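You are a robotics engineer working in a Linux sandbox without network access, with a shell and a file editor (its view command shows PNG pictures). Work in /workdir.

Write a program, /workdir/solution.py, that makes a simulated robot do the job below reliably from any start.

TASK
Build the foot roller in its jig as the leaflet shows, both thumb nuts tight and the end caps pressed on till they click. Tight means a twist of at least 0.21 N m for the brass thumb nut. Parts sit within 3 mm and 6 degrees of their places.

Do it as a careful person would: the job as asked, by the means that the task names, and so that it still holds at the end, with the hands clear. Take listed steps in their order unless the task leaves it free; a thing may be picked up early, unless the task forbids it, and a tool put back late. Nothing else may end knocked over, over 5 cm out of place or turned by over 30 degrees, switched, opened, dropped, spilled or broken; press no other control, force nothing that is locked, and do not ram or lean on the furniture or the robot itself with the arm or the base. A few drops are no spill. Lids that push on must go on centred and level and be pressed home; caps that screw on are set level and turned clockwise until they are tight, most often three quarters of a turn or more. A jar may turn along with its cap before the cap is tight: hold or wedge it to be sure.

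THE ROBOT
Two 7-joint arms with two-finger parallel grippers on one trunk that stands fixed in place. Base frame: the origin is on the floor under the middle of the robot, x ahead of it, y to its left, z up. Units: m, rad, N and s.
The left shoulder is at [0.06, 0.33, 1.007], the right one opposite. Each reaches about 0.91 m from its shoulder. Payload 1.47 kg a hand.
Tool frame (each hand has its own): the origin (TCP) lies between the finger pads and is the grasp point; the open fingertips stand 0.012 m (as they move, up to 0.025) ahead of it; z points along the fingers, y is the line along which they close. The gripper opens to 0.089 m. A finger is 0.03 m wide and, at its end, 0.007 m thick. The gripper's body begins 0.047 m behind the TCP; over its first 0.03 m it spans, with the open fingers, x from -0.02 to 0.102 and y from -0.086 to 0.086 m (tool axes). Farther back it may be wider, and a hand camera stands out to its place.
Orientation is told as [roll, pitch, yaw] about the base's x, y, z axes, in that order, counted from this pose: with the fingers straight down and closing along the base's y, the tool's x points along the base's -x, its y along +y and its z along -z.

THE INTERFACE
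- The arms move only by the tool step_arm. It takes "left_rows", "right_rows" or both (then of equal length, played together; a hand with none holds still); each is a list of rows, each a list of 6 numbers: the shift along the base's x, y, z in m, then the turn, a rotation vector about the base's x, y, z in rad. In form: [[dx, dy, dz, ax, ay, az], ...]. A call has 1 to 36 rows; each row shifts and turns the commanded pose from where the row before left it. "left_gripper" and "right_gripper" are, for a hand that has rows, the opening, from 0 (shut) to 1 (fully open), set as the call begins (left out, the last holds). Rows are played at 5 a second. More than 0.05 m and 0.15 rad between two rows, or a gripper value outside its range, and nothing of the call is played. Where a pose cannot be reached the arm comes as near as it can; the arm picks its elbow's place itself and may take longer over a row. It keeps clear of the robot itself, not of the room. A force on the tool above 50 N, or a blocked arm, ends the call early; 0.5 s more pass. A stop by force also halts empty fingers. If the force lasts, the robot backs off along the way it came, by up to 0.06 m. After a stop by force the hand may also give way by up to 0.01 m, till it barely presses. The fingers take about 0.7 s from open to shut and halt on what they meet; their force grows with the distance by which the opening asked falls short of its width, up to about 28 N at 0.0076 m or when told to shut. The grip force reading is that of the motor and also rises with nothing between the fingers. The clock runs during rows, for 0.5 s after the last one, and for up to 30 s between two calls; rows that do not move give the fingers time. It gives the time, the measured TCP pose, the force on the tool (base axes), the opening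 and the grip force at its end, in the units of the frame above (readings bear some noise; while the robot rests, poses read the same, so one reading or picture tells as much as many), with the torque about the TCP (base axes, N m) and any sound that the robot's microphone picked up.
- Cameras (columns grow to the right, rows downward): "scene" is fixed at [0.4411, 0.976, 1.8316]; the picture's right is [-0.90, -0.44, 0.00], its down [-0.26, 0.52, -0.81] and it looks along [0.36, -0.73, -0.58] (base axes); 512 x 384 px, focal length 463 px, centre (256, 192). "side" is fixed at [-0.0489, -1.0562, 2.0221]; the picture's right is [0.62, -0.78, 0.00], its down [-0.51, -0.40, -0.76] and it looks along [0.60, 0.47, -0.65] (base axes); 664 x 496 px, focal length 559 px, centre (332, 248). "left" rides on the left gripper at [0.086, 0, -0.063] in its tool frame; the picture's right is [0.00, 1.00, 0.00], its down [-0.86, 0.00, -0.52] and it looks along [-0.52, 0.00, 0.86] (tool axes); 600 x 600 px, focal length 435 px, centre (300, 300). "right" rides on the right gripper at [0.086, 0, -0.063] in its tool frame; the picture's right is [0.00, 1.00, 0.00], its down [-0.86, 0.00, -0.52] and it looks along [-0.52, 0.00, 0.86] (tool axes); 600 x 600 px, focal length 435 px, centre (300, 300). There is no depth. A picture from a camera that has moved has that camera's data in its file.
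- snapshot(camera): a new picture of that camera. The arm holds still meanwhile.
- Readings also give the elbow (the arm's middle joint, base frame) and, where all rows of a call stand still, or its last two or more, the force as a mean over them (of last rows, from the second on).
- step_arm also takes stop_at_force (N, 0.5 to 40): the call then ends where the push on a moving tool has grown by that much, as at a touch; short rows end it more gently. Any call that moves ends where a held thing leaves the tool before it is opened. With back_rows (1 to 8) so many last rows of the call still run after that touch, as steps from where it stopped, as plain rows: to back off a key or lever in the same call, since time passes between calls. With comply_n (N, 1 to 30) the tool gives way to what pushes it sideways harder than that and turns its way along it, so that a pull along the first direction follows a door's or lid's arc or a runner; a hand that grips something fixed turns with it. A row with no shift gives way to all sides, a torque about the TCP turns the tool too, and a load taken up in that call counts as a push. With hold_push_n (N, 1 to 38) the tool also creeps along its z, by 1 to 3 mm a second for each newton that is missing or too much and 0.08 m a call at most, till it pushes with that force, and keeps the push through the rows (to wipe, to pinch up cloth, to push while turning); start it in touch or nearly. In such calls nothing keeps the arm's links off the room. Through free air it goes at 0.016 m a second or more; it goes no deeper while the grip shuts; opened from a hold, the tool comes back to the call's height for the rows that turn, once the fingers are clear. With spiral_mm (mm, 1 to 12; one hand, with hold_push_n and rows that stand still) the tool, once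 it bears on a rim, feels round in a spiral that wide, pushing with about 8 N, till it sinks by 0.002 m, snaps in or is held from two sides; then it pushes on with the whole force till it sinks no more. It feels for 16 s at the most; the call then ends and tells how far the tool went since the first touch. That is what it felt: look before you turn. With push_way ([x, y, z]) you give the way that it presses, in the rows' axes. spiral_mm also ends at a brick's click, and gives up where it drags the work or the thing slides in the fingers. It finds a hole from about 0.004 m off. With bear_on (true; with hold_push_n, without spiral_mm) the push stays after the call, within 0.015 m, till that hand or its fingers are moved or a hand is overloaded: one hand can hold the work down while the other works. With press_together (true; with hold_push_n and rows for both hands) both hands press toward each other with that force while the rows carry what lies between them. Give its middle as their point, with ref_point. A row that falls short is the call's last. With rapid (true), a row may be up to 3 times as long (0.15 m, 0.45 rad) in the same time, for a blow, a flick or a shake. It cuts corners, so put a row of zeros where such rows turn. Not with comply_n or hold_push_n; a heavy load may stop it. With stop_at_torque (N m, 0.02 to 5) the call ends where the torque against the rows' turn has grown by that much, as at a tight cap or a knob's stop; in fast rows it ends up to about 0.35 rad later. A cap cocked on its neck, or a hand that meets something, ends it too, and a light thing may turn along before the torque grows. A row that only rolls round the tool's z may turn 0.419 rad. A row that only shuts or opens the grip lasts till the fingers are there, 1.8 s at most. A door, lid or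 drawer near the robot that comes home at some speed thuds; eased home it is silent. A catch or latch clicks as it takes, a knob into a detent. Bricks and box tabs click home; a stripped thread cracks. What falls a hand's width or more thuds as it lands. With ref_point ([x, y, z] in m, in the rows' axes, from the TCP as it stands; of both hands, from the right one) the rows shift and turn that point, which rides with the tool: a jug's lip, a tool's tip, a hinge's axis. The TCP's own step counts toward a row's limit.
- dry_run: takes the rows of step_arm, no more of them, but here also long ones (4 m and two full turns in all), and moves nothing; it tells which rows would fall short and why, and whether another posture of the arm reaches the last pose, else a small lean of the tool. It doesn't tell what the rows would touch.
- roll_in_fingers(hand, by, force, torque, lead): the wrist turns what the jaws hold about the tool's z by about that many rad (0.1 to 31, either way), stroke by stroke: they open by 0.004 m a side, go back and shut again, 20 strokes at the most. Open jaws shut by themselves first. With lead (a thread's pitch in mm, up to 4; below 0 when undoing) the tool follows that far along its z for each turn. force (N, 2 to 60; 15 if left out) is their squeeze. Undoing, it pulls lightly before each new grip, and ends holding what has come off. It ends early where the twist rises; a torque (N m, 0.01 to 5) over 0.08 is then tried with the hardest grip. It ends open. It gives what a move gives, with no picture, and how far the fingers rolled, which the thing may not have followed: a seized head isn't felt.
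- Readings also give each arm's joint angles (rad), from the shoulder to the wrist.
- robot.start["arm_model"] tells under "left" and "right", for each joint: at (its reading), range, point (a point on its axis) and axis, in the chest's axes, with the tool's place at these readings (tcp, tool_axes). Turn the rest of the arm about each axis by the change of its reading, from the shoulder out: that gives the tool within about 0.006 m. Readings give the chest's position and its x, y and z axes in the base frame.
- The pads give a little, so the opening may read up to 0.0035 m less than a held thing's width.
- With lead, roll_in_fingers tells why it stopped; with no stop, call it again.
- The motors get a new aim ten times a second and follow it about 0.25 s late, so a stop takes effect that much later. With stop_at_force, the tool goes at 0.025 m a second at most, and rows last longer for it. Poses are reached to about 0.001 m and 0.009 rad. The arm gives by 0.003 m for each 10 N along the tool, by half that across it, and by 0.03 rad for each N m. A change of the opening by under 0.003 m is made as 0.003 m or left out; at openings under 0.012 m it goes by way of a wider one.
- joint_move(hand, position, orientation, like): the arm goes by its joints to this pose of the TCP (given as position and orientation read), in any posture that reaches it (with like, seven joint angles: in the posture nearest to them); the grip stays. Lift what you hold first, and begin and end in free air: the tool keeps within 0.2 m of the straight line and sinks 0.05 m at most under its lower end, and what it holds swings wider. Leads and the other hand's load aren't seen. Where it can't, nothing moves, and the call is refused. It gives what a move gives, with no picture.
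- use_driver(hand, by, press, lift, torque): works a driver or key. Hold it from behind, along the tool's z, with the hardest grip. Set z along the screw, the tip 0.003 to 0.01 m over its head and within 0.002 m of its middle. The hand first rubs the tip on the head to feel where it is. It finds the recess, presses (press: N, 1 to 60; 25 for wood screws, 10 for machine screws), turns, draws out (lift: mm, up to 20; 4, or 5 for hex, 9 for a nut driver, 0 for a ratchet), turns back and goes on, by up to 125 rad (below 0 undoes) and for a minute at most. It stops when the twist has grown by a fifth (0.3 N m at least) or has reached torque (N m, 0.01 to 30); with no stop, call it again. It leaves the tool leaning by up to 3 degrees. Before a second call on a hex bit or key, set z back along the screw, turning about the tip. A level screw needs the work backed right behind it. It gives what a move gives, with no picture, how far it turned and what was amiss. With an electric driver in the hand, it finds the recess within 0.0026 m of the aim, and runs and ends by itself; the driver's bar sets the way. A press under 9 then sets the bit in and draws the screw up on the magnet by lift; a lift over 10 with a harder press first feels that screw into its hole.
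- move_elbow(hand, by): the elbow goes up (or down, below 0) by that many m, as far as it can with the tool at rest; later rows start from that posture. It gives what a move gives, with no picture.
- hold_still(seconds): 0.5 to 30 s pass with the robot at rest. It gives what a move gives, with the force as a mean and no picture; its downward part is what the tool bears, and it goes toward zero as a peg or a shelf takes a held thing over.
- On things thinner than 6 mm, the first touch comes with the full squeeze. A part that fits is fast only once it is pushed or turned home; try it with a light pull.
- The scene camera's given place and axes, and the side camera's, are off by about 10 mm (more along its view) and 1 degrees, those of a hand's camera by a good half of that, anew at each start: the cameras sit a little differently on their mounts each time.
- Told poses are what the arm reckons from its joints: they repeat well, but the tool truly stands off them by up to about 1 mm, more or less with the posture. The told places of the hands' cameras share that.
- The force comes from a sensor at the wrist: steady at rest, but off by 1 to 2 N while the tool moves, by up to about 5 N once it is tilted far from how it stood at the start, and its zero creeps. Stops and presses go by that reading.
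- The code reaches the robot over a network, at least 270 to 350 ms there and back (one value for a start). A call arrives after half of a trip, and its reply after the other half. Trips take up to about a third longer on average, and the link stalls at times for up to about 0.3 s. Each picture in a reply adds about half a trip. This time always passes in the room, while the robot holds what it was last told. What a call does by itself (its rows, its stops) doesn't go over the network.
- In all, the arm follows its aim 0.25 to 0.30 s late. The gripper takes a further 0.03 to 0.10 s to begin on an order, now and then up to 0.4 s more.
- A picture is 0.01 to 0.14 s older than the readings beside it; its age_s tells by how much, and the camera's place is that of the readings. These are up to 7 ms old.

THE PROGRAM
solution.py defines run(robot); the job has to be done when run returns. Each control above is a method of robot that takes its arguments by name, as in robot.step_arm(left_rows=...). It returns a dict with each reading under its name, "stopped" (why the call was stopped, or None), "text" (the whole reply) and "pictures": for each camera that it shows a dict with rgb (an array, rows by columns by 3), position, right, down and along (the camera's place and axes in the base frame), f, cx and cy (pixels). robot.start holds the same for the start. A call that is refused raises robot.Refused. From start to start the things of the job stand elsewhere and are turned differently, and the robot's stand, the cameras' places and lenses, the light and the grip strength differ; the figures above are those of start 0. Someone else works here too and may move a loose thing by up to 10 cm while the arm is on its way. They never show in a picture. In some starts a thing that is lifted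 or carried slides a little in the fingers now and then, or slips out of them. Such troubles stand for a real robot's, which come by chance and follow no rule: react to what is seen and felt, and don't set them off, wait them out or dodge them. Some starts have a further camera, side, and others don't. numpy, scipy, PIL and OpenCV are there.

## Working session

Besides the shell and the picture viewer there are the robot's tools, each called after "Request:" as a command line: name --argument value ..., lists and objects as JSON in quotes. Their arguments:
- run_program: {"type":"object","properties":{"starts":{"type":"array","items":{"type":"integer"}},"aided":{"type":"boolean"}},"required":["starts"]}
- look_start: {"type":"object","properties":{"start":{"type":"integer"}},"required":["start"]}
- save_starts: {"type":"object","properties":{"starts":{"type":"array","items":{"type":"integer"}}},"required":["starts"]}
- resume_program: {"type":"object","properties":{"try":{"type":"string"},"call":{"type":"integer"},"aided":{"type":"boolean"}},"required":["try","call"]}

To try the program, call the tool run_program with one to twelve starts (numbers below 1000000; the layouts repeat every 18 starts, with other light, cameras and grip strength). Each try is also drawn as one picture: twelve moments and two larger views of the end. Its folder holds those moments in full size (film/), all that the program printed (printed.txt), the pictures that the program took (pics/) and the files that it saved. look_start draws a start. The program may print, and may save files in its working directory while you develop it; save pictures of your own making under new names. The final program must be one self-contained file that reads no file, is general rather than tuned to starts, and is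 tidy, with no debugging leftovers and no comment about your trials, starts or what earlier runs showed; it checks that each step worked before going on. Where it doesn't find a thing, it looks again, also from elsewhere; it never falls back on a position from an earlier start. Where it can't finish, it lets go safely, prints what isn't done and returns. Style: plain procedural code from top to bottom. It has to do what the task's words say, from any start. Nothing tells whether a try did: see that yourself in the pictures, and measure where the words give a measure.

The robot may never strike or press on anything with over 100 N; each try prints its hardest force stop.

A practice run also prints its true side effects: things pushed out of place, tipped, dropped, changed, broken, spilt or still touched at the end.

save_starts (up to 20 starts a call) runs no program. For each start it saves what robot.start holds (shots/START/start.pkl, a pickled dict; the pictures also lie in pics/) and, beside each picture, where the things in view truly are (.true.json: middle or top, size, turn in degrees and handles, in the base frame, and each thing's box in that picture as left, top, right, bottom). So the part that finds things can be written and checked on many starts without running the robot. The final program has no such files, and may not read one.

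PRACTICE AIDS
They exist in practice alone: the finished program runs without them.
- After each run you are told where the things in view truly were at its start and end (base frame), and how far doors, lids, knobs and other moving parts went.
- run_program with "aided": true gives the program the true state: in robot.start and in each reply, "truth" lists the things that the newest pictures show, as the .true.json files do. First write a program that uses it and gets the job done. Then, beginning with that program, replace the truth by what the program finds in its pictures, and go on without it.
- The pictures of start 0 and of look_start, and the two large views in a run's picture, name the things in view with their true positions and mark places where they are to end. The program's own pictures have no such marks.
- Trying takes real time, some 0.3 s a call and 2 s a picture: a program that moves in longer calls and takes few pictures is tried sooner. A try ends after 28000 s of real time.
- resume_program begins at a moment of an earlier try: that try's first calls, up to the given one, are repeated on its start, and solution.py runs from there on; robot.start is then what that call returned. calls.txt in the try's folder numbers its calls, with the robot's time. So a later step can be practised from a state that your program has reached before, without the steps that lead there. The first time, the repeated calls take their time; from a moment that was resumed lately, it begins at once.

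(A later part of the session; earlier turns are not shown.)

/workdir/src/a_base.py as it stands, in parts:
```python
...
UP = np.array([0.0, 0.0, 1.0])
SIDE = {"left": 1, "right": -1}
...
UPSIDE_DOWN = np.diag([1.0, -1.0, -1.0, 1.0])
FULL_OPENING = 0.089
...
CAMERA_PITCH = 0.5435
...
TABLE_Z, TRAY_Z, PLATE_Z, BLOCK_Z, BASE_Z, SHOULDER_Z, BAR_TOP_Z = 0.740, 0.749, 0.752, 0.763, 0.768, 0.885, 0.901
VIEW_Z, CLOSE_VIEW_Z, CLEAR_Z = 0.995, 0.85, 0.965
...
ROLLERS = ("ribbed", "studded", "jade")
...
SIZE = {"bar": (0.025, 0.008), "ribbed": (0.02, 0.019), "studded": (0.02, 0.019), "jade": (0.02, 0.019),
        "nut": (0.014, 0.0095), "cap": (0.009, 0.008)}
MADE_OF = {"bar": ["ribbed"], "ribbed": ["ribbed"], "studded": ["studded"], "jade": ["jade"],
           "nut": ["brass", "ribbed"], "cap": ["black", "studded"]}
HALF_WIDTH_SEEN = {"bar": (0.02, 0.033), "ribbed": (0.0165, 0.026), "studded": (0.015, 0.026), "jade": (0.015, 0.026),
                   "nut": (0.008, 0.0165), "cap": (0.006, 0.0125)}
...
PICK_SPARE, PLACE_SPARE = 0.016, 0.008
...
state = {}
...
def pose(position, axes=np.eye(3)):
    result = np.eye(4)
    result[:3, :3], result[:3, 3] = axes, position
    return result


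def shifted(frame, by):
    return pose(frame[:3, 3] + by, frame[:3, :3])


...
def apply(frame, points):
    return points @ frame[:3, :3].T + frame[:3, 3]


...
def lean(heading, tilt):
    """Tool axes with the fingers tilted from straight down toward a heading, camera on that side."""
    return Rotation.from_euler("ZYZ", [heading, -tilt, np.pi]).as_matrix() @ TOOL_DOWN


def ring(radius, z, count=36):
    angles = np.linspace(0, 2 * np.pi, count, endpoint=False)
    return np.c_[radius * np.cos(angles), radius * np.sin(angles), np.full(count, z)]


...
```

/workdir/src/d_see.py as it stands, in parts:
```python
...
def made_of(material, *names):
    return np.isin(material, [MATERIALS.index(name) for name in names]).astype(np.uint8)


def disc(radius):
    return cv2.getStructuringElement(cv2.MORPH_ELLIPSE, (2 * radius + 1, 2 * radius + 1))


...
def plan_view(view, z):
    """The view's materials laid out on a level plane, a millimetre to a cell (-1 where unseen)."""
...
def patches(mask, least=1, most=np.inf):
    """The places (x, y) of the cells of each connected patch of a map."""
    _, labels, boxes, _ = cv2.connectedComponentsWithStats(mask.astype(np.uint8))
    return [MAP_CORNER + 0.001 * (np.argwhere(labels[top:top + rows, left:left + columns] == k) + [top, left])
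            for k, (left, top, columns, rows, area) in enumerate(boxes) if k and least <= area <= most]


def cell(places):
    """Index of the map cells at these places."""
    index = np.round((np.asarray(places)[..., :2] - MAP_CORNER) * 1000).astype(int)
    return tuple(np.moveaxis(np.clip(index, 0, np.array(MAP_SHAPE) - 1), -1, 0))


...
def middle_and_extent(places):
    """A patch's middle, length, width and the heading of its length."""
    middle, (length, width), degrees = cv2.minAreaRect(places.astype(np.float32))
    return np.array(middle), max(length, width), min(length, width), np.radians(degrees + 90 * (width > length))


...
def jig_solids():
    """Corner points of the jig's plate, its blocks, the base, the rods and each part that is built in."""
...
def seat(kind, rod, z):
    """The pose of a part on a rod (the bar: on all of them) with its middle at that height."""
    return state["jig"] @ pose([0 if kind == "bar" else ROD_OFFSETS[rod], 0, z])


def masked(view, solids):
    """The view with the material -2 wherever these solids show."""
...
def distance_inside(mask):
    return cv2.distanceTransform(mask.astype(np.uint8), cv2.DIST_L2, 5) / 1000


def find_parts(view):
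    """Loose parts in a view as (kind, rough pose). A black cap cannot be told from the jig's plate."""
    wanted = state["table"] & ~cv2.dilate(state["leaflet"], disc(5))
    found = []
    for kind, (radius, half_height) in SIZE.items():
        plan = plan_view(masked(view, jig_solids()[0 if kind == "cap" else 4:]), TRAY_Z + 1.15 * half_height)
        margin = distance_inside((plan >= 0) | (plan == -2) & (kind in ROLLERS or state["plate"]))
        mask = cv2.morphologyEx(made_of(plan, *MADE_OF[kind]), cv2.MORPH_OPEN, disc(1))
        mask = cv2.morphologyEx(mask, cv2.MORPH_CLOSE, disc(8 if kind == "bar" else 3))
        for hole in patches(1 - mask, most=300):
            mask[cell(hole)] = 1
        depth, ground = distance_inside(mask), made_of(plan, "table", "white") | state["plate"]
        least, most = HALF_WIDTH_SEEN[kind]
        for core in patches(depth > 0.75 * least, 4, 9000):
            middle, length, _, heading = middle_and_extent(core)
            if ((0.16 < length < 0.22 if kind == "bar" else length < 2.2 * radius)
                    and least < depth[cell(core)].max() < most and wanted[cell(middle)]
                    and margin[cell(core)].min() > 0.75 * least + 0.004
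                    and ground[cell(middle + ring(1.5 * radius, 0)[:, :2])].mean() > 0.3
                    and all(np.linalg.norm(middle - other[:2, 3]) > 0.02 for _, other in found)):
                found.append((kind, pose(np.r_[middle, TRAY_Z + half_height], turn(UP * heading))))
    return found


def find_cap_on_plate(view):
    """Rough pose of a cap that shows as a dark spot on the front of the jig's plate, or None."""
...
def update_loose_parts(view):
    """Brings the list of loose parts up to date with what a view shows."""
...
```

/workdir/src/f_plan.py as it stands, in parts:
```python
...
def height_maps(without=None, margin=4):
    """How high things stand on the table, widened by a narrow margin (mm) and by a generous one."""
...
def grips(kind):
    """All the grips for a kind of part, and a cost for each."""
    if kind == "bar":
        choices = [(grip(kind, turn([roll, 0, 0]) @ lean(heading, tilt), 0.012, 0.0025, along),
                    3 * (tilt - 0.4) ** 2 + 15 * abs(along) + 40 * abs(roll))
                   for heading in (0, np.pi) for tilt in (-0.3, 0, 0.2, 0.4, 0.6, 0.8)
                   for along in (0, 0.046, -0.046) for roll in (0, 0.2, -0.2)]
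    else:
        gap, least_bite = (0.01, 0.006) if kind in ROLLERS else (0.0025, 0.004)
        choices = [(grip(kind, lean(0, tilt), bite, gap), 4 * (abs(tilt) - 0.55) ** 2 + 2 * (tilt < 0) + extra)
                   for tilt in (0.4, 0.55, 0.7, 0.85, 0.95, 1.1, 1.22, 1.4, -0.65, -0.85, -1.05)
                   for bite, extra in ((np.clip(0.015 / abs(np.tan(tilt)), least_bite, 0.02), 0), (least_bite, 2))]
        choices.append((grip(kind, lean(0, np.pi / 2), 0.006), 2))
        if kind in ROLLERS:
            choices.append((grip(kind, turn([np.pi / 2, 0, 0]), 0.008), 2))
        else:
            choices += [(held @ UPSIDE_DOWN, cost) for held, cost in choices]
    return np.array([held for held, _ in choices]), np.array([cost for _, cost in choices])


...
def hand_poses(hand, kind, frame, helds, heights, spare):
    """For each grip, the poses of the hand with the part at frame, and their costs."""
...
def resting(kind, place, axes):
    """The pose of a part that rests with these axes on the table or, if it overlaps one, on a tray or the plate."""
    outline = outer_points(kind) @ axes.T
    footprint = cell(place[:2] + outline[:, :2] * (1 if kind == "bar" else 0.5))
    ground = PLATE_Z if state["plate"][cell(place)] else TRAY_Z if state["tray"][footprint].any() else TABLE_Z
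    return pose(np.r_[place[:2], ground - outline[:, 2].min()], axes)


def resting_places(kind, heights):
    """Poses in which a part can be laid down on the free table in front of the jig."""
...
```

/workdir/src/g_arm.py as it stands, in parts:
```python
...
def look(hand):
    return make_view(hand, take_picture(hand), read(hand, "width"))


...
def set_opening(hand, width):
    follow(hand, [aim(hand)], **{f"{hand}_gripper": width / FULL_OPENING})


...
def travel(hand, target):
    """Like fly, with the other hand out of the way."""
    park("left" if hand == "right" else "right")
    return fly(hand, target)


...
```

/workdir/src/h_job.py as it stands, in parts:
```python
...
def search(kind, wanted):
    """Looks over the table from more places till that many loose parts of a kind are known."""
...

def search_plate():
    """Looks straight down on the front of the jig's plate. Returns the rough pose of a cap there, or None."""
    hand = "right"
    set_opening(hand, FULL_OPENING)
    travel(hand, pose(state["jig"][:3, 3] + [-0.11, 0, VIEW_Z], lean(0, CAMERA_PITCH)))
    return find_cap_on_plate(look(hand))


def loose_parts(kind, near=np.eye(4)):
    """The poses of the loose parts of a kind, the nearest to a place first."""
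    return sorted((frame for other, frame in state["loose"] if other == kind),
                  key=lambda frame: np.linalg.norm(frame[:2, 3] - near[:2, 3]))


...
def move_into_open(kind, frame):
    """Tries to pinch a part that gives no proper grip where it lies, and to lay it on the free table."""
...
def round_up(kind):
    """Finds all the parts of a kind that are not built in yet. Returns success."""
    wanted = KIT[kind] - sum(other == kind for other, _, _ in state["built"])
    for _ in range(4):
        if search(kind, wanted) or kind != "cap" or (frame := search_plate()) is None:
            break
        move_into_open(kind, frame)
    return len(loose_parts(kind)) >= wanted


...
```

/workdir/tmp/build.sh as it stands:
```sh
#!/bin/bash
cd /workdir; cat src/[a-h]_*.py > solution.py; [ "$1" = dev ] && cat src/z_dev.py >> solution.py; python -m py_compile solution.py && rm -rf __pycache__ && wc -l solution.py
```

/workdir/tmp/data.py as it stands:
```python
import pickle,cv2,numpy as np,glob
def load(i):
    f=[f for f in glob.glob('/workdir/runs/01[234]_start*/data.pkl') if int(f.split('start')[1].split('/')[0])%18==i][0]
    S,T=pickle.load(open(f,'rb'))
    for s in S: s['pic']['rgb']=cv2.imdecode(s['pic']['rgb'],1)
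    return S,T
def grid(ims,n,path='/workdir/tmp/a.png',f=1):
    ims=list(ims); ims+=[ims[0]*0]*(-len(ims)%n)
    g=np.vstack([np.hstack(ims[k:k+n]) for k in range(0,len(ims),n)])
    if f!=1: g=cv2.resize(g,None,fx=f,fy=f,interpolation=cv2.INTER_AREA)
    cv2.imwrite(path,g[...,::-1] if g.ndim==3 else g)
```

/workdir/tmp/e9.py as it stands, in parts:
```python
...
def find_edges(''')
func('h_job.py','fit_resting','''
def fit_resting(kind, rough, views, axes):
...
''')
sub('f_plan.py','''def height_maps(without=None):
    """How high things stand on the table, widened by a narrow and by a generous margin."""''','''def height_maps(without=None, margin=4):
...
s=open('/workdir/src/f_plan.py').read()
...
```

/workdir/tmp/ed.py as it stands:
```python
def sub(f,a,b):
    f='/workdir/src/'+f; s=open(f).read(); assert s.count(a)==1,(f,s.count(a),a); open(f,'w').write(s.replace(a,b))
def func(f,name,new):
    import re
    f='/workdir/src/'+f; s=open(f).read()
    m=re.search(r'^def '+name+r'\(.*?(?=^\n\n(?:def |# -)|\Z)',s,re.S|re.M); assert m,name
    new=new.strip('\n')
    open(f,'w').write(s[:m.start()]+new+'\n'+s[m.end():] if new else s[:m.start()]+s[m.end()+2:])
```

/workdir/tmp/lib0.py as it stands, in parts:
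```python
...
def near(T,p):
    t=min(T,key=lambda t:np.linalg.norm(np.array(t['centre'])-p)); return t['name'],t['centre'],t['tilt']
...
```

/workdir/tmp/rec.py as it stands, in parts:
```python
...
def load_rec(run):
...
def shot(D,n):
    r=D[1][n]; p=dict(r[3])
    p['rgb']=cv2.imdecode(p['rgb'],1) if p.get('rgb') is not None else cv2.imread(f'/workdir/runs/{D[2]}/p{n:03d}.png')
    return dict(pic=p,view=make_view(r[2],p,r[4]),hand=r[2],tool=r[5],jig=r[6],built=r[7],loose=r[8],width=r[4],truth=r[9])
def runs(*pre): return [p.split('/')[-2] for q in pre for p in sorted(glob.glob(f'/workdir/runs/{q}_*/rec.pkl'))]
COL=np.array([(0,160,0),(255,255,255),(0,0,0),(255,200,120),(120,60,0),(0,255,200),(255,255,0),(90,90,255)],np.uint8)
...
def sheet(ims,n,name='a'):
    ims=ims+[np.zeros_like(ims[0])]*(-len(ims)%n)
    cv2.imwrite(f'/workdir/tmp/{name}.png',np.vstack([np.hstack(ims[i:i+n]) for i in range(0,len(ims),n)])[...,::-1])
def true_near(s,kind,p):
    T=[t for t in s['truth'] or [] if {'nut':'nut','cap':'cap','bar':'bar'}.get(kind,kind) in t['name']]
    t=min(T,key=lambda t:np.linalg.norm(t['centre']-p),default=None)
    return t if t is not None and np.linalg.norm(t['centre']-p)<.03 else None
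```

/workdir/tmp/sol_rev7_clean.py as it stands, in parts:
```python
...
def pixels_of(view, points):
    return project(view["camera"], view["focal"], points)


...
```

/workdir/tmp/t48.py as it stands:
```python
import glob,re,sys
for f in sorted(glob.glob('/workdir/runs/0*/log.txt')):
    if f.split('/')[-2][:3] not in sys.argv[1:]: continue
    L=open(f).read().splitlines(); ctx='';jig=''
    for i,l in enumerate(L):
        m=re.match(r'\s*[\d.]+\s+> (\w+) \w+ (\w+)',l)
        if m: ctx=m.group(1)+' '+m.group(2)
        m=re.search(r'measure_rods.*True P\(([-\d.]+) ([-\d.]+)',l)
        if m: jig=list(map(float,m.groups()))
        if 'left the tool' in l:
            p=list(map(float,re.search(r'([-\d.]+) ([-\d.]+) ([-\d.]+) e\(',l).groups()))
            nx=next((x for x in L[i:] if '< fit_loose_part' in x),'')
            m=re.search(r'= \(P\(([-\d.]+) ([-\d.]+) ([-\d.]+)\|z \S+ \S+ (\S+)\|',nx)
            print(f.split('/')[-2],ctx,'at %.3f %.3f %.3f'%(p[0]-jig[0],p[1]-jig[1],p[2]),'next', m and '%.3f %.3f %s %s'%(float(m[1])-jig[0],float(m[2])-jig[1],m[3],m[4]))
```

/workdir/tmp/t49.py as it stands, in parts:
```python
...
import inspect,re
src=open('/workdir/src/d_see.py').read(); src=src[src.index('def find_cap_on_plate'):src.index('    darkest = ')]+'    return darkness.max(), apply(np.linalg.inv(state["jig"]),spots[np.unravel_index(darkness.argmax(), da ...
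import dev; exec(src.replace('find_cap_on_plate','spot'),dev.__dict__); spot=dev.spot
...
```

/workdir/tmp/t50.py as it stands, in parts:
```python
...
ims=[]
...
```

```bash
cd /workdir && grep -E "DROP|< search|RESULT|SPOT" runs/026_start4/log.txt runs/026_start2/log.txt | cut -c1-330; cat tmp/show.py; python tmp/t48.py 020 021 022 023 2>&1 | tail -30 | cut -c1-200
```

```text
runs/026_start4/log.txt:  83.1 DROP cap [0.005 0.047] 0.00
runs/026_start4/log.txt:  99.9 < search cap 2 = True ['P(0.4705 -0.1875 0.757', 'P(0.4595 -0.6055 0.757'] TRUE [('blac', [0.466, -0.19, 0.748], 0)]
runs/026_start4/log.txt: 147.1 RESULT cap True 0 61 s
runs/026_start4/log.txt: 190.7 DROP nut [0.021 0.045] 0.00
runs/026_start4/log.txt: 218.7 < search nut 2 = False ['P(0.4589 -0.4663 0.758'] TRUE [('bras', [0.535, -0.179, 0.761], 0), ('bras', [0.458, -0.47, 0.758], 0)]
runs/026_start4/log.txt: 218.7 RESULT nut False 0 25 s
runs/026_start4/log.txt: 285.2 DROP cap [-0.039  0.045] 0.00
runs/026_start4/log.txt: 316.7 < search cap 2 = False ['P(0.4600 -0.6057 0.757'] TRUE [('blac', [0.52, -0.238, 0.749], 90)]
runs/026_start4/log.txt: 327.8 SPOT 41 true (90, False, array([-0.038,  0.06 ,  0.75 ]))
runs/026_start4/log.txt: 327.8 RESULT cap False 0 40 s
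runs/026_start4/log.txt: 368.7 DROP nut [0.002 0.045] 0.09
runs/026_start4/log.txt: 398.2 < search nut 2 = False ['P(0.4590 -0.4670 0.758'] TRUE [('bras', [0.534, -0.197, 0.761], 0), ('bras', [0.458, -0.47, 0.758], 0)]
runs/026_start4/log.txt: 398.2 RESULT nut False 0 27 s
runs/026_start4/log.txt: 425.9 < search cap 2 = False ['P(0.4600 -0.6055 0.757'] TRUE [('blac', [0.52, -0.238, 0.749], 90)]
runs/026_start4/log.txt: 437.0 SPOT 58 true (90, False, array([-0.038,  0.06 ,  0.75 ]))
runs/026_start4/log.txt: 437.0 RESULT cap missing before
runs/026_start2/log.txt:  80.9 DROP cap [-0.076  0.057] 0.40
runs/026_start2/log.txt:  96.8 < search cap 2 = True ['P(0.4488 -0.1378 0.757', 'P(0.4605 -0.5115 0.757'] TRUE [('blac', [0.446, -0.139, 0.748], 0)]
runs/026_start2/log.txt: 141.4 RESULT cap True 0 58 s
runs/026_start2/log.txt: 186.7 DROP nut [0.008 0.047] 0.00
runs/026_start2/log.txt: 217.5 < search nut 2 = False ['P(0.4575 -0.3690 0.758'] TRUE [('bras', [0.532, -0.091, 0.761], 0), ('bras', [0.458, -0.37, 0.758], 0)]
runs/026_start2/log.txt: 217.5 RESULT nut False 0 28 s
runs/026_start2/log.txt: 345.0 DROP nut [0.039 0.045] 0.40
runs/026_start2/log.txt: 360.7 < search nut 2 = True ['P(0.5100 -0.0545 0.758', 'P(0.4576 -0.3692 0.758'] TRUE [('bras', [0.509, -0.053, 0.753], 90), ('bras', [0.458, -0.37, 0.758], 0)]
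runs/026_start2/log.txt: 418.1 RESULT nut True 0 70 s
import cv2,numpy as np,glob,sys
size,n=int(sys.argv[1]),int(sys.argv[2]); I=[]
for a in sys.argv[3:]:
    if 'start' in a: run=a; continue
    im=cv2.resize(cv2.imread(glob.glob(f'/workdir/runs/{run}/pics/{int(a):03d}_*.png')[0]),(size,size),interpolation=cv2.INTER_AREA); cv2.putText(im,a,(3,14),0,.5,(0,0,255),1); I.append(im)
I+=[I[0]*0]*(-len(I)%n)
cv2.imwrite('/workdir/tmp/a.png',np.vstack([np.hstack(I[k:k+n]) for k in range(0,len(I),n)]))
020_start106 inspect nut at -0.109 -0.195 0.824 next -0.113 -0.229 0.7585 1.00
020_start80 inspect nut at -0.094 -0.149 0.835 next -0.084 -0.232 0.7585 -1.00
020_start91 inspect ribbed at -0.012 0.168 0.934 next -0.012 0.148 0.7640 0.86
020_start91 inspect ribbed at -0.040 0.153 0.893 next -0.022 0.150 0.7638 0.92
020_start91 feel_down nut at -0.032 -0.068 0.971 next -0.173 -0.079 0.7495 1.00
022_start121 inspect jade at -0.061 0.243 0.807 next -0.072 0.303 0.7680 1.00
022_start121 inspect ribbed at -0.062 0.231 0.807 next -0.082 0.263 0.7680 1.00
022_start121 inspect bar at 0.008 -0.248 0.939 next 0.010 -0.254 0.7570 1.00
022_start121 inspect bar at 0.012 -0.261 0.873 next 0.010 -0.253 0.7570 1.00
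022_start123 inspect studded at -0.045 -0.137 0.858 next -0.046 -0.179 0.7680 1.00
022_start123 inspect ribbed at -0.062 0.170 0.844 next -0.051 0.210 0.7680 1.00
022_start125 inspect nut at -0.118 -0.161 0.821 next -0.122 -0.201 0.7585 1.00
022_start125 inspect nut at -0.082 0.079 0.896 next -0.082 0.074 0.7495 1.00
```

```bash
cd /workdir && awk '$1>=271 && $1<=312' runs/026_start1/log.txt | grep -v "measure nut" | cut -c1-200
```

```text
 271.3       . #130 r step_ 7  0.4893 -0.3121 0.8493 e(-0.1 0.4 -0.7) F [-0.3, -0.1, -0.2] Tz 0.01 w 0.0341 0.1 
 271.3     < fly right P(0.4894 -0.3125 0.8500|z 0.44 0.27 -0.86|x 0.73 0.45 0.52) = True cpu 0.0
 271.3     < fit_loose_part nut P(0.5695 -0.2305 0.7585|z 0.00 0.00 1.00|x 0.00 1.00 0.00) = (P(0.5718 -0.2271 0.7495|z 0.00 0.00 -1.00|x 1.00 0.00 0.00),1.183) cpu 0.7
 271.3     FIT nut [30, 31] fit 180 1.18 true (180, array([-0., -1.,  1.]), array([-0.04,  0.15,  0.75]))
 271.3   < examine = P(0.5718 -0.2271 0.7495|z 0.00 0.00 -1.00|x 1.00 0.00 0.00)
 271.3   < plan_move nut P(0.5718 -0.2271 0.7495|z 0.00 0.00 -1.00|x 1.00 0.00 0.00) = (right,P(0.0111 -0.0000 0.0198|z 0.61 -0.00 0.80|x 0.80 -0.00 -0.61),P(0.5600 -0.1979 0.7657|z 0.50 -0.87 0.00|x 
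 271.3   > pick_up right nut P(0.5718 -0.2271 0.7495|z 0.00 0.00 -1.00|x 1.00 0.00 0.00) P(0.0111 -0.0000 0.0198|z 0.61 -0.00 0.80|x 0.80 -0.00 -0.61)
 278.5     . #132 r step_ 1 g0.0440 0.4893 -0.3122 0.8495 e(-0.1 0.3 -0.5) F [-0.3, -0.2, -0.3] Tz 0.02 w 0.0439 0.0 
 280.7       . #133 r step_ 7  0.4897 -0.3124 0.9931 e(0.3 0.1 -0.2) F [-0.6, 0.0, -0.4] Tz -0.01 w 0.0439 0.0 
 283.8       . #134 r joint 0  0.5729 -0.2238 0.9940 e(0.2 0.3 -0.2) F [0.0, 0.0, -0.3] Tz 0.01 w 0.0439 0.2 [ 0.8  0.6 -0.5  1.3 -0.3  1.7 -1. ] 
 286.2       . #135 r step_ 8  0.5726 -0.2241 0.8216 e(-0.1 -0.0 -0.4) F [-0.2, -0.4, -1.0] Tz 0.02 w 0.0439 0.0 
 286.2     < fly right P(0.5727 -0.2241 0.8220|z -0.17 -0.58 -0.80|x 0.23 0.76 -0.61) = True cpu 0.0
 286.2     > close_on right (P(0.5726 -0.2251 0.7720|z -0.17 -0.58 -0.80|x 0.23 0.76 -0.61)) 0.044 nut
 288.0       . #137 r step_ 2  0.5731 -0.2254 0.8197 e(0.5 -0.3 -0.3) F [-0.2, 0.0, -0.9] Tz 0.02 w 0.0439 0.0 
 291.2       . #138 r step_ 12  0.5725 -0.2248 0.7715 e(-0.1 0.3 -0.5) F [-0.4, -0.2, -1.1] Tz 0.03 w 0.0439 0.0 
 292.5       . #139 r step_ 1 g0.0000 0.5727 -0.2247 0.7715 e(0.1 0.4 -0.5) F [-0.5, -0.1, -1.0] Tz 0.05 w 0.0272 26.0 
 292.5     < close_on = True
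 292.5     TRUE brass thumb nut [0.572, -0.226, 0.75] tilt 180 in tool [ 0.0118 -0.0003  0.018 ]
 292.5   < pick_up = True
 292.5   > lay_down right nut P(0.5600 -0.1979 0.7657|z 0.50 -0.87 0.00|x 0.00 -0.00 -1.00)
 299.3       . #142 r step_ 25  0.5483 -0.1784 0.7921 e(-0.2 0.7 -0.2) F [-0.1, -0.1, -1.2] Tz 0.02 w 0.0272 26.5 [ 1.7  1.1 -1.1  2.1  0.1  0.7  1.7] 
 299.3     < carry right nut = True cpu 0.1
 303.2     . #143 r step_ 27  0.5486 -0.1789 0.7669 e(0.1 0.2 26.9) F [-0.1, -0.5, -0.5] Tz 0.06 w 0.0272 26.2 [ 1.6  1.1 -1.1  2.1  0.1  0.6  1.8] STOP in row 15 (right hand): force
 304.4     . #144 r step_ 1 g0.0352 0.5486 -0.1789 0.7669 e(0.1 0.2 0.0) F [-0.4, -0.4, -0.8] Tz 0.07 w 0.0356 0.1 
 304.4   < lay_down = None
 304.4 < bring = None
 304.4 > bring nut 1 0.91 2
 304.4   > examine nut P(0.5601 -0.1976 0.7603|z 0.50 -0.87 0.00|x -0.00 -0.00 1.00) P(0.7268 -0.1749 0.9150|z 0.00 0.00 1.00|x 0.08 1.00 0.00) 0.06 -0.3
 304.4     < plan_move nut P(0.5601 -0.1976 0.7603|z 0.50 -0.87 0.00|x -0.00 -0.00 1.00) = (right,P(-0.0088 0.0000 0.0217|z 0.89 -0.00 -0.45|x 0.45 -0.00 0.89),None) cpu 0.3
 307.6       . #145 r step_ 10  0.5483 -0.1781 0.9921 e(-0.2 1.0 0.6) F [-0.4, -0.4, -0.8] Tz 0.06 w 0.0356 0.2 
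 310.0       . #146 r joint 0  0.5026 -0.1352 0.9936 e(-0.0 0.0 0.3) F [-0.4, 0.1, -0.7] Tz 0.0 w 0.0356 0.0 [ 1.4 -0.4 -0.8  2.4 -0.9  0.7  1.2] 
```

```bash
cd /workdir && awk '$1>=340 && $1<=395' runs/026_start5/log.txt | grep -v "measure nut" | cut -c1-230
```

```text
 340.9       . #160 l step_ 7  0.5816 0.1762 0.8498 e(0.5 0.7 -0.2) F [-0.2, 0.1, -0.3] Tz 0.0 w 0.0435 0.0 
 340.9     < fly left P(0.5811 0.1755 0.8500|z 0.48 -0.20 -0.86|x 0.79 -0.33 0.52) = True cpu 0.0
 343.9       . #162 l step_ 7  0.5811 0.1759 0.9939 e(-0.0 0.4 0.6) F [-0.5, 0.2, 0.0] Tz 0.01 w 0.0435 0.0 
 345.5       . #163 l joint 0  0.5343 0.0641 0.9936 e(-0.2 -0.8 0.3) F [-0.5, 0.1, 0.1] Tz 0.01 w 0.0435 0.1 [ 0.4 -0.1  0.1  2.3 -0.1  0.4  0.2] 
 347.8       . #164 l step_ 7  0.5346 0.0650 0.8502 e(0.1 0.1 0.2) F [0.0, 0.3, -0.2] Tz -0.01 w 0.0435 0.1 
 347.8     < fly left P(0.5345 0.0649 0.8500|z 0.48 -0.20 -0.86|x 0.79 -0.33 0.52) = True cpu 0.0
 347.8     < fit_loose_part nut P(0.6360 0.0880 0.7585|z 0.00 0.00 1.00|x 0.00 1.00 0.00) = (P(0.6396 0.0894 0.7495|z 0.00 0.00 -1.00|x 1.00 0.00 0.00),1.18) cpu 0.7
 347.8     FIT nut [40, 41] fit 180 1.18 true (180, array([ 1., -1.,  1.]), array([0.09 , 0.091, 0.749]))
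 347.8   < examine = P(0.6396 0.0894 0.7495|z 0.00 0.00 -1.00|x 1.00 0.00 0.00)
 347.8   < plan_move nut P(0.6396 0.0894 0.7495|z 0.00 0.00 -1.00|x 1.00 0.00 0.00) = (right,P(-0.0052 0.0000 0.0254|z -0.75 0.00 0.66|x 0.66 -0.00 0.75),P(0.6051 0.0597 0.7657|z 0.00 1.00 0.00|x 0.00 0.00 -1.00)) cpu 4.1
 347.8   > pick_up right nut P(0.6396 0.0894 0.7495|z 0.00 0.00 -1.00|x 1.00 0.00 0.00) P(-0.0052 0.0000 0.0254|z -0.75 0.00 0.66|x 0.66 -0.00 0.75)
 354.9     . #166 r step_ 1 g0.0440 0.4198 -0.5599 1.1002 e(-0.2 0.1 0.2) F [-0.5, -0.2, -0.5] Tz 0.02 w 0.0435 0.1 
 357.1       . #167 l step_ 7  0.5347 0.0648 0.9942 e(0.2 -0.1 0.9) F [-0.3, 0.3, -0.2] Tz -0.01 w 0.0435 0.1 
 360.4       . #168 l joint 0  0.4202 0.5602 1.1001 e(0.2 0.2 0.1) F [0.1, 0.4, -0.3] Tz -0.03 w 0.0435 0.1 [-1.4 -0.6  0.5  2.3  0.8  1.1 -1.1] 
 360.4     < fly left P(0.4200 0.5600 1.1000|z 0.52 0.00 -0.86|x 0.86 -0.00 0.52) = True cpu 0.0
 363.5       . #169 r joint 0  0.6263 0.0819 0.9917 e(0.2 0.4 -0.4) F [-0.8, -0.2, -0.3] Tz -0.02 w 0.0435 0.0 [ 0.5  0.4  0.   1.9 -0.7  0.1  0.7] 
 366.0       . #170 r step_ 8  0.6259 0.0813 0.8202 e(-0.2 -0.2 0.0) F [-0.8, -0.4, -0.4] Tz 0.01 w 0.0435 0.0 
 366.0     < fly right P(0.6261 0.0815 0.8202|z 0.65 0.38 -0.66|x 0.57 0.33 0.75) = True cpu 0.0
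 366.0     > close_on right (P(0.6260 0.0823 0.7702|z 0.65 0.38 -0.66|x 0.57 0.33 0.75)) 0.044 nut
 367.9       . #172 r step_ 2  0.6262 0.0828 0.8182 e(0.2 0.5 0.0) F [-0.6, -0.2, -0.3] Tz -0.01 w 0.0435 0.0 
 371.1       . #173 r step_ 12  0.6263 0.0825 0.7703 e(0.3 0.2 0.1) F [-0.9, -0.4, -0.2] Tz 0.0 w 0.0435 0.1 
 372.6       . #174 r step_ 1 g0.0000 0.6262 0.0825 0.7701 e(0.2 0.2 -0.1) F [-0.9, -0.2, -0.4] Tz 0.01 w 0.0269 23.7 
 372.6     < close_on = True
 372.6     TRUE brass thumb nut [0.639, 0.091, 0.75] tilt 180 in tool [-0.005  -0.0009  0.0248]
 372.6   < pick_up = True
 372.6   > lay_down right nut P(0.6051 0.0597 0.7657|z 0.00 1.00 0.00|x 0.00 0.00 -1.00)
 380.6       . #177 r step_ 30  0.6050 0.0378 0.8000 e(-0.1 -1.3 -0.7) F [-0.7, -0.2, -0.7] Tz -0.06 w 0.0269 24.1 [-0.   0.8  0.6  1.7  0.5  0.5  1.5] 
 380.6     < carry right nut = True cpu 0.1
 385.1     . #178 r step_ 31  0.6055 0.0389 0.7689 e(0.4 -0.2 28.9) F [-0.2, 0.2, 0.3] Tz -0.04 w 0.0269 23.9 [-0.   0.9  0.6  1.7  0.5  0.5  1.4] STOP in row 19 (right hand): force
 386.4     . #179 r step_ 1 g0.0349 0.6046 0.0382 0.7690 e(-0.5 -0.9 0.1) F [-0.2, -0.3, 0.2] Tz -0.04 w 0.0352 0.4 
 386.4   < lay_down = None
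 386.4 < bring = None
 386.4 > bring nut 1 0.91 1
 386.4   > examine nut P(0.6046 0.0588 0.7540|z -0.00 1.00 0.00|x -0.00 0.00 -1.00) P(0.7302 0.0227 0.9160|z 0.00 0.00 1.00|x 0.00 1.00 0.00) 0.12 0.3
 386.4     < plan_move nut P(0.6046 0.0588 0.7540|z -0.00 1.00 0.00|x -0.00 0.00 -1.00) = (left,P(-0.0083 0.0000 0.0223|z 0.99 -0.00 -0.17|x 0.17 -0.00 0.99),None) cpu 0.3
 389.9       . #180 r step_ 11  0.6051 0.0381 1.0024 e(0.0 -1.0 0.1) F [-0.6, 0.2, 0.0] Tz -0.06 w 0.0352 0.0 
 394.1       . #181 r joint 0  0.4197 -0.5597 1.0997 e(-0.3 0.3 -0.3) F [-0.8, -0.4, -0.2] Tz 0.04 w 0.0352 0.0 [-1.4 -0.6  0.5  2.3  0.8  1.1 -1.1] 
 394.1     < fly right P(0.4200 -0.5600 1.1000|z 0.52 0.00 -0.86|x 0.86 -0.00 0.52) = True cpu 0.0
```

```bash
cd /workdir/tmp && cat dev.py && cat > t59.py <<'EOF'
from rec import *
for run,n in (('026_start1',31),('026_start5',41),('026_start2',15),('026_start4',15),('026_start7',17)):
    D=load_rec(run); s=shot(D,n); state['jig']=s['jig']; state['built']=s['built']
    for h in SIDE: state[h]['failed']=[]
    for off in ((-.15,-.05),(-.1,.1),(-.12,-.15)):
        F=resting('nut',state['jig'][:2,3]+off,UPSIDE_DOWN[:3,:3]); state['loose']=[('nut',F)]
        goal=seat('nut',0,.916); kind='nut'
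        helds,ease=grips(kind); heights=height_maps(F)
        def costs_at(place, spare): return np.array([hand_poses(hand, kind, place, helds, heights, spare)[1].min(1) for hand in SIDE])
        start,end=costs_at(F,PICK_SPARE)+ease,costs_at(goal,PLACE_SPARE)
        askew, camera_below, from_below = np.abs(helds[:, 1, 2]) > 0.1, helds[:, 0, 2] < -0.35, helds[:, 2, 2] > -0.1
        end[:, askew | camera_below | from_below] = np.inf
        A=[];B=[]
        for place in resting_places(kind,heights):
            between=costs_at(place,PICK_SPARE); onward=(between+ease+end).min()+4
            A.append((start+between+onward).min()); B.append((start+costs_at(shifted(place,.012*UP),PLACE_SPARE)+onward).min())
        print(run,off,'set %.1f drop %.1f'%(min(A),min(B)))
EOF
python t59.py
```

```text
import sys,time,glob; sys.path.insert(0,'/workdir/tmp')
from data import *
exec(''.join(open(f).read() for f in sorted(glob.glob('/workdir/src/[a-h]_*.py'))))
np.set_printoptions(precision=3,suppress=True,linewidth=200)
cal=pickle.load(open('/workdir/tmp/cal.pkl','rb'))
def kind_of(n): return next((k for k in SIZE if k in n),None) if 'board' not in n else None
def setup(i):
    S,T=load(i)
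    for h in SIDE: state[h]=dict(mount=cal[i,h][0],lookup=material_lookup(cal[i,h][1]),failed=[])
    state.update(tray=np.zeros(MAP_SHAPE,np.uint8),built=[],loose=[],reading={'chest position':[0,0,1.0067]})
    state['table']=np.zeros(MAP_SHAPE,np.uint8); state['leaflet']=np.zeros(MAP_SHAPE,np.uint8)
    for s in S: s['view']=make_view(s['hand'],s['pic'],s['width'])
    return S,T
def draw(s,kind,P,txt='',N=200):
    v=s['view']; c=P[:3,3]; u=project(v['camera'],435,c); r=(SIZE[kind][0]*1.9 if kind!='bar' else .12)*435/np.linalg.norm(v['camera'][:3,3]-c)
    k=2*r/N; im=cv2.warpAffine(s['pic']['rgb'],np.array([[k,0,u[0]-r],[0,k,u[1]-r]]),(N,N),flags=cv2.WARP_INVERSE_MAP|cv2.INTER_CUBIC)
    for f in (outline_points,hole_points):
        for q in (project(v['camera'],435,apply(P,f(kind,P,v)[0]))-u+r)/k: cv2.circle(im,(int(round(q[0])),int(round(q[1]))),0,(255,0,0),-1)
    cv2.putText(im,txt,(2,12),0,.45,(255,0,255),1); return im
def true_of(s):
    return min([t for t in s['truth'] if t['name']==s['tag'][1]] or [None],key=lambda t:t and np.linalg.norm(np.subtract(t['centre'],s['tag'][2])))
026_start1 (-0.15, -0.05) set inf drop 8.9
026_start1 (-0.1, 0.1) set inf drop 9.9
026_start1 (-0.12, -0.15) set inf drop 10.8
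026_start5 (-0.15, -0.05) set inf drop 9.5
026_start5 (-0.1, 0.1) set inf drop 10.0
026_start5 (-0.12, -0.15) set inf drop 10.3
026_start2 (-0.15, -0.05) set inf drop 8.3
026_start2 (-0.1, 0.1) set inf drop 8.7
026_start2 (-0.12, -0.15) set inf drop 8.9
026_start4 (-0.15, -0.05) set inf drop 8.8
026_start4 (-0.1, 0.1) set inf drop 9.3
026_start4 (-0.12, -0.15) set inf drop 10.8
026_start7 (-0.15, -0.05) set inf drop 8.4
026_start7 (-0.1, 0.1) set inf drop 9.0
026_start7 (-0.12, -0.15) set inf drop 9.1
```

```bash
cd /workdir/tmp && cat > t60.py <<'EOF'
from rec import *
D=load_rec('026_start4'); ims=[]
for n in (54,57,58):
    s=shot(D,n); state['jig']=s['jig']; state['built']=s['built']; v=s['view']
    print(n,s['tool'][:3,3],[(k,f[:2,3]) for k,f in find_parts(v) if k in('nut','cap')],find_cap_on_plate(v))
    c=pixels_of(v,np.array([.53,-.21,.76])).astype(int); h=70
    m=masked(v,jig_solids()[4:])['material']; C=np.vstack([COL[:7],[[255,0,0]],COL[7:]]).astype(np.uint8)
    M=np.array([[2,0,-2*(c[0]-h)],[0,2,-2*(c[1]-h)]],float)
    ims.append(np.vstack([cv2.warpAffine(i,M,(4*h,4*h)) for i in (s['pic']['rgb'],C[m])]))
sheet(ims,3); print(state['jig'][:3,3])
EOF
python t60.py
```

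```text
54 [ 0.57 -0.15  1.08] [] None
57 [ 0.57 -0.02  1.08] [] None
58 [ 0.47  -0.2    0.994] [('nut', array([ 0.535, -0.196]))] None
[ 0.58  -0.2   -0.001]
```

View /workdir/tmp/a.png

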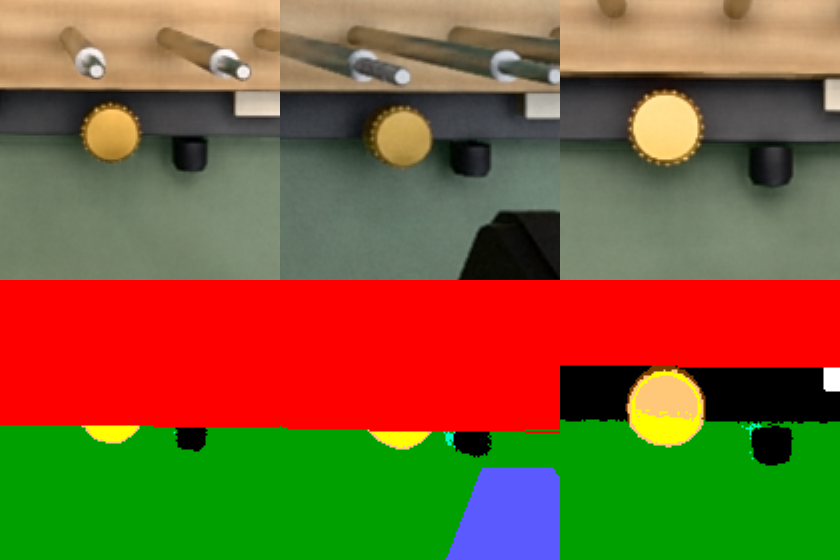

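```bash
cd /workdir/tmp && cat > t61.py <<'EOF'
from rec import *
D=load_rec('026_start4')
for n in (41,58):
    s=shot(D,n); state['jig']=s['jig']; state['built']=s['built']; view=s['view']; kind='cap'; radius,half_height=SIZE[kind]
    plan = plan_view(masked(view, jig_solids()[0 if kind == "cap" else 4:]), TRAY_Z + 1.15 * half_height)
    margin = distance_inside((plan >= 0) | (plan == -2) & (kind in ROLLERS or state["plate"]))
    mask = cv2.morphologyEx(made_of(plan, *MADE_OF[kind]), cv2.MORPH_OPEN, disc(1))
    mask = cv2.morphologyEx(mask, cv2.MORPH_CLOSE, disc(3))
    depth, ground = distance_inside(mask), made_of(plan, "table", "white") | state["plate"]
    least, most = HALF_WIDTH_SEEN[kind]
    for core in patches(depth > 0.75 * least, 4, 9000):
        middle, length, _, heading = middle_and_extent(core)
        print(n,middle,length,depth[cell(core)].max(),margin[cell(core)].min(),ground[cell(middle + ring(1.5 * radius, 0)[:, :2])].mean())
EOF
python t61.py; ls t*.py | tr '\n' ' '; sed -n 1,40p t_det.py
```

```text
41 [ 0.306 -0.268] 0.06751678138971329 0.022772096 0.005 0.16666666666666666
41 [ 0.338 -0.275] 0.0028284117579460144 0.0049968995 0.05052869 0.5555555555555556
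41 [ 0.528 -0.403] 0.0469999834895134 0.019984497 0.01 0.0
41 [ 0.52  -0.237] 0.00599999725818634 0.007 0.005 0.9444444444444444
58 [ 0.529 -0.404] 0.04800000786781311 0.02 0.008 0.0
58 [ 0.52  -0.237] 0.00599999725818634 0.007 0.005 0.9722222222222222
t10.py t11.py t12.py t13.py t14.py t15.py t16.py t17.py t18.py t19.py t2.py t20.py t21.py t22.py t23.py t24.py t25.py t26.py t27.py t3.py t30.py t31.py t32.py t33.py t34.py t35.py t36.py t37.py t38.py t39.py t4.py t40.py t41.py t42.py t43.py t44.py t45.py t46.py t47.py t48.py t49.py t5.py t50.py t51.py t52.py t53.py t54.py t55.py t56.py t57.py t58.py t59.py t6.py t60.py t61.py t7.py t8.py t9.py t_b2.py t_bias.py t_cal.py t_cal2.py t_col.py t_det.py t_drop.py t_fit.py t_lut.py t_ly.py t_plan.py t_prof.py t_rod.py truth.py from dev import *
from collections import Counter
from multiprocessing import Pool
def one(i):
    S,T=setup(i); out=[]
    state['jig']=find_jig(S[0]['view']); measure_rods(S[1]['view'],range(4),.015)
    for s in S:
        if s['tag'] in('first','survey'): extend_maps(s['view'])
    for s in S:
        if s['tag'] in('first','survey'): update_loose_parts(s['view'])
    c=Counter(q for q,_ in state['loose'])
    if c!=KIT: out.append('COUNT %s'%dict(c))
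    for k,s in enumerate(S):
        if s['tag']=='leaflet' or s['tag'][0] in('oblique',): continue
        F=find_parts(s['view']); margin=distance_inside(plan_view(masked(s['view'],jig_solids()),.76)>=0)
        TT=[t for t in s['truth'] if kind_of(t['name'])]
        for kind,P in F:
            d=[np.linalg.norm(P[:2,3]-t['centre'][:2]) for t in TT+T if kind_of(t['name'])==kind]
            if (not d or min(d)>.01) and kind!='cap': out.append(f'F {k} {kind} {P[:2,3]}')
        if sum(q=='cap' for q,_ in F)>2: out.append(f'caps {k}')
        for t in TT:
            kind=kind_of(t['name'])
            if margin[cell(t['centre'])]>(SIZE[kind][0]+.022 if kind!='bar' else .13) and not any(q==kind and np.linalg.norm(P[:2,3]-t['centre'][:2])<.012 for q,P in F): out.append(f'M {k} {s["tag"][0]} {kind}')
    return i,out
cv2.setNumThreads(1)
for i,o in Pool(2).map(one,range(18)):
    if o: print(i,'; '.join(o)[:300])
```

```bash
cd /workdir/tmp && python - <<'EOF'
from ed import *
sub('d_see.py','''    wanted = state["table"] & ~cv2.dilate(state["leaflet"], disc(5))
''','''    wanted, by_plate = state["table"] & ~cv2.dilate(state["leaflet"], disc(5)), cv2.dilate(state["plate"], disc(10))
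''')
sub('d_see.py','(kind in ROLLERS or state["plate"]))','(kind in ROLLERS or by_plate))')
sub('f_plan.py','''            choices += [(held @ UPSIDE_DOWN, cost) for held, cost in choices]''','''            choices += [(held @ UPSIDE_DOWN, cost + 600 * max(held[0, 3], 0)) for held, cost in choices]''')
func('h_job.py','search_plate','''def search_plate(kind):
    """Looks straight down on the front of the jig's plate. A cap that is wanted from there is moved into the open."""
    hand = "right"
    set_opening(hand, FULL_OPENING)
    travel(hand, pose(state["jig"][:3, 3] + [-0.11, 0, VIEW_Z], lean(0, CAMERA_PITCH)))
    view, known = look(hand), len(loose_parts(kind))
    update_loose_parts(view)
    frame = find_cap_on_plate(view) if kind == "cap" and len(loose_parts(kind)) <= known else None
    if frame is not None:
        move_into_open(kind, frame)
    return frame is not None
''')
EOF
cat ed.py; nproc; cat > t62.py <<'EOF'
from rec import *
from multiprocessing import Pool
def one(run):
    D=load_rec(run); out=[]; near=cv2.dilate(state['plate'],disc(30))
    for n in D[1]:
        if D[1][n][6] is None or len(D[1][n][7])<12 and n>8: continue
        s=shot(D,n); state['jig']=s['jig']; state['built']=s['built']
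        for k,f in find_parts(s['view']):
            if k in('cap','nut') and near[cell(f[:3,3])] and true_near(s,k,f[:3,3]) is None: out.append((n,k,apply(np.linalg.inv(s['jig']),f[:3,3])[:2].round(3).tolist(),round(s['width'],3)))
    return run,out
cv2.setNumThreads(1)
for r,o in Pool(2).map(one,runs('020','022')):
    if o: print(r,o)
EOF
time python t62.py
```

```text
def sub(f,a,b):
    f='/workdir/src/'+f; s=open(f).read(); assert s.count(a)==1,(f,s.count(a),a); open(f,'w').write(s.replace(a,b))
def func(f,name,new):
    import re
    f='/workdir/src/'+f; s=open(f).read()
    m=re.search(r'^def '+name+r'\(.*?(?=^\n\n(?:def |# -)|\Z)',s,re.S|re.M); assert m,name
    new=new.strip('\n')
    open(f,'w').write(s[:m.start()]+new+'\n'+s[m.end():] if new else s[:m.start()]+s[m.end()+2:])
2
real	1m41.660s
user	3m2.520s
sys	0m8.463s
```

```bash
cd /workdir/tmp && python - <<'EOF'
from ed import *
func('h_job.py','search_plate','''def search_plate(kind, wanted):
    """Looks straight down on the front of the jig's plate. Returns the rough pose of a missing cap on it, or None."""
    hand = "right"
    set_opening(hand, FULL_OPENING)
    travel(hand, pose(state["jig"][:3, 3] + [-0.11, 0, VIEW_Z], lean(0, CAMERA_PITCH)))
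    view = look(hand)
    update_loose_parts(view)
    return find_cap_on_plate(view) if kind == "cap" and len(loose_parts(kind)) < wanted else None
''')
sub('h_job.py','if search(kind, wanted) or kind != "cap" or (frame := search_plate()) is None:','if search(kind, wanted) or (frame := search_plate(kind, wanted)) is None:')
EOF
cd /workdir; tmp/build.sh dev && cat tmp/x_plate.py >> solution.py
```

```text
1543 solution.py
```

Request:
run_program --starts '[1,2,4]' --aided true

```text
start 1: the program ran to its end; ended at 625 s after 281 calls; force stops 0; side effects: none; picture: runs/027_start1/film.png
truly, at the start (base frame, m): ribbed roller middle [0.652, 0.211, 0.768], turned -90.0 degrees; studded roller middle [0.728, 0.14, 0.768], turned -90.0 degrees; studded roller middle [0.678, -0.541, 0.768], turned -90.0 degrees; ribbed roller middle [0.652, -0.002, 0.768], turned -90.0 degrees; studded roller middle [0.678, -0.399, 0.768], turned -90.0 degrees; jade roller middle [0.652, 0.14, 0.768], turned -90.0 degrees; jade roller middle [0.796, 0.09, 0.759], turned 103.0 degrees; studded roller middle [0.657, -0.611, 0.768], turned -168.0 degrees; ribbed roller middle [0.751, 0.197, 0.768], turned -177.0 degrees; studded roller middle [0.678, -0.47, 0.768], turned -90.0 degrees; studded roller middle [0.652, 0.069, 0.768], turned -90.0 degrees; ribbed roller middle [0.728, -0.002, 0.768], turned -90.0 degrees; side bar middle [0.76, -0.505, 0.757], turned -90.0 degrees; brass thumb nut middle [0.608, -0.399, 0.758], turned 90.0 degrees; black end cap middle [0.611, -0.523, 0.757], turned -103.0 degrees; brass thumb nut middle [0.608, -0.47, 0.758], turned 90.0 degrees
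truly, at the end (base frame, m): ribbed roller middle [0.652, 0.211, 0.768], turned -90.0 degrees; studded roller middle [0.728, 0.14, 0.768], turned -90.0 degrees; studded roller middle [0.678, -0.541, 0.768], turned -90.0 degrees; ribbed roller middle [0.652, -0.002, 0.768], turned -90.0 degrees; studded roller middle [0.678, -0.399, 0.768], turned -90.0 degrees; jade roller middle [0.652, 0.14, 0.768], turned -90.0 degrees; jade roller middle [0.796, 0.09, 0.759], turned 103.0 degrees; studded roller middle [0.657, -0.611, 0.768], turned -168.0 degrees; ribbed roller middle [0.751, 0.197, 0.768], turned -177.0 degrees; studded roller middle [0.678, -0.47, 0.768], turned -90.0 degrees; studded roller middle [0.652, 0.069, 0.768], turned -90.0 degrees; ribbed roller middle [0.728, -0.002, 0.768], turned -90.0 degrees; side bar middle [0.76, -0.505, 0.757], turned -90.0 degrees; brass thumb nut middle [0.6, -0.198, 0.753], turned 46.0 degrees; black end cap middle [0.615, -0.226, 0.749], turned 63.0 degrees; brass thumb nut middle [0.608, -0.47, 0.758], turned 90.0 degrees
cap True 0; nut True 2; The foot roller is built.
t=625 pics=61

start 2: the program ran to its end; ended at 650 s after 277 calls; force stops 0; side effects: none; picture: runs/027_start2/film.png
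truly, at the start (base frame, m): ribbed roller middle [0.505, 0.305, 0.768], turned -91.0 degrees; studded roller middle [0.565, 0.243, 0.768], turned -125.0 degrees; studded roller middle [0.528, -0.441, 0.768], turned -90.0 degrees; ribbed roller middle [0.5, 0.092, 0.768], turned -91.0 degrees; studded roller middle [0.528, -0.299, 0.768], turned -90.0 degrees; jade roller middle [0.503, 0.234, 0.768], turned -91.0 degrees; jade roller middle [0.595, 0.15, 0.768], turned 58.0 degrees; studded roller middle [0.523, -0.502, 0.768], turned -156.0 degrees; ribbed roller middle [0.581, 0.304, 0.768], turned -91.0 degrees; studded roller middle [0.528, -0.37, 0.768], turned -90.0 degrees; studded roller middle [0.502, 0.163, 0.768], turned -91.0 degrees; ribbed roller middle [0.576, 0.091, 0.768], turned -91.0 degrees; side bar middle [0.61, -0.405, 0.757], turned -90.0 degrees; brass thumb nut middle [0.458, -0.299, 0.758], turned 90.0 degrees; black end cap middle [0.458, -0.441, 0.757], turned 90.0 degrees; brass thumb nut middle [0.458, -0.37, 0.758], turned 90.0 degrees
truly, at the end (base frame, m): ribbed roller middle [0.505, 0.305, 0.768], turned -91.0 degrees; studded roller middle [0.565, 0.243, 0.768], turned -125.0 degrees; studded roller middle [0.528, -0.441, 0.768], turned -90.0 degrees; ribbed roller middle [0.5, 0.092, 0.768], turned -91.0 degrees; studded roller middle [0.528, -0.299, 0.768], turned -90.0 degrees; jade roller middle [0.503, 0.234, 0.768], turned -91.0 degrees; jade roller middle [0.595, 0.15, 0.768], turned 58.0 degrees; studded roller middle [0.523, -0.502, 0.768], turned -156.0 degrees; ribbed roller middle [0.581, 0.304, 0.768], turned -91.0 degrees; studded roller middle [0.528, -0.37, 0.768], turned -90.0 degrees; studded roller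 middle [0.502, 0.163, 0.768], turned -91.0 degrees; ribbed roller middle [0.576, 0.091, 0.768], turned -91.0 degrees; side bar middle [0.61, -0.405, 0.757], turned -90.0 degrees; brass thumb nut middle [0.452, -0.041, 0.753], turned 2.0 degrees; black end cap middle [0.416, -0.1, 0.749], turned -1.0 degrees; brass thumb nut middle [0.458, -0.37, 0.758], turned 90.0 degrees
cap True 1; nut True 1; The foot roller is built.
t=650 pics=60

start 4: the program ran to its end; ended at 599 s after 305 calls; force stops 0; side effects: none; picture: runs/027_start4/film.png
truly, at the start (base frame, m): ribbed roller middle [0.496, 0.213, 0.768], turned -90.0 degrees; studded roller middle [0.598, 0.156, 0.768], turned -170.0 degrees; studded roller middle [0.528, -0.541, 0.768], turned -90.0 degrees; ribbed roller middle [0.496, 0.0, 0.768], turned -90.0 degrees; studded roller middle [0.528, -0.399, 0.768], turned -90.0 degrees; jade roller middle [0.516, 0.142, 0.768], turned -180.0 degrees; jade roller middle [0.572, 0.071, 0.768], turned -90.0 degrees; studded roller middle [0.528, -0.612, 0.768], turned -90.0 degrees; ribbed roller middle [0.572, 0.213, 0.768], turned -90.0 degrees; studded roller middle [0.528, -0.47, 0.768], turned -90.0 degrees; studded roller middle [0.496, 0.071, 0.768], turned -90.0 degrees; ribbed roller middle [0.572, 0.0, 0.768], turned -90.0 degrees; side bar middle [0.61, -0.505, 0.757], turned -90.0 degrees; brass thumb nut middle [0.458, -0.399, 0.758], turned 90.0 degrees; black end cap middle [0.458, -0.541, 0.757], turned 90.0 degrees; brass thumb nut middle [0.458, -0.47, 0.758], turned 90.0 degrees
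truly, at the end (base frame, m): ribbed roller middle [0.496, 0.213, 0.768], turned -90.0 degrees; studded roller middle [0.598, 0.156, 0.768], turned -170.0 degrees; studded roller middle [0.528, -0.541, 0.768], turned -90.0 degrees; ribbed roller middle [0.496, 0.0, 0.768], turned -90.0 degrees; studded roller middle [0.528, -0.399, 0.768], turned -90.0 degrees; jade roller middle [0.516, 0.142, 0.768], turned -180.0 degrees; jade roller middle [0.572, 0.071, 0.768], turned -90.0 degrees; studded roller middle [0.528, -0.612, 0.768], turned -90.0 degrees; ribbed roller middle [0.572, 0.213, 0.768], turned -90.0 degrees; studded roller middle [0.528, -0.47, 0.768], turned -90.0 degrees; studded roller middle [0.496, 0.071, 0.768], turned -90.0 degrees; ribbed roller middle [0.572, 0.0, 0.768], turned -90.0 degrees; side bar middle [0.61, -0.505, 0.757], turned -90.0 degrees; brass thumb nut middle [0.41, -0.2, 0.753], turned -150.0 degrees; black end cap middle [0.639, -0.139, 0.748], turned 146.0 degrees; brass thumb nut middle [0.458, -0.47, 0.758], turned 90.0 degrees
cap False 5; nut True 0; nut True 1; The foot roller is built.
t=599 pics=73
```

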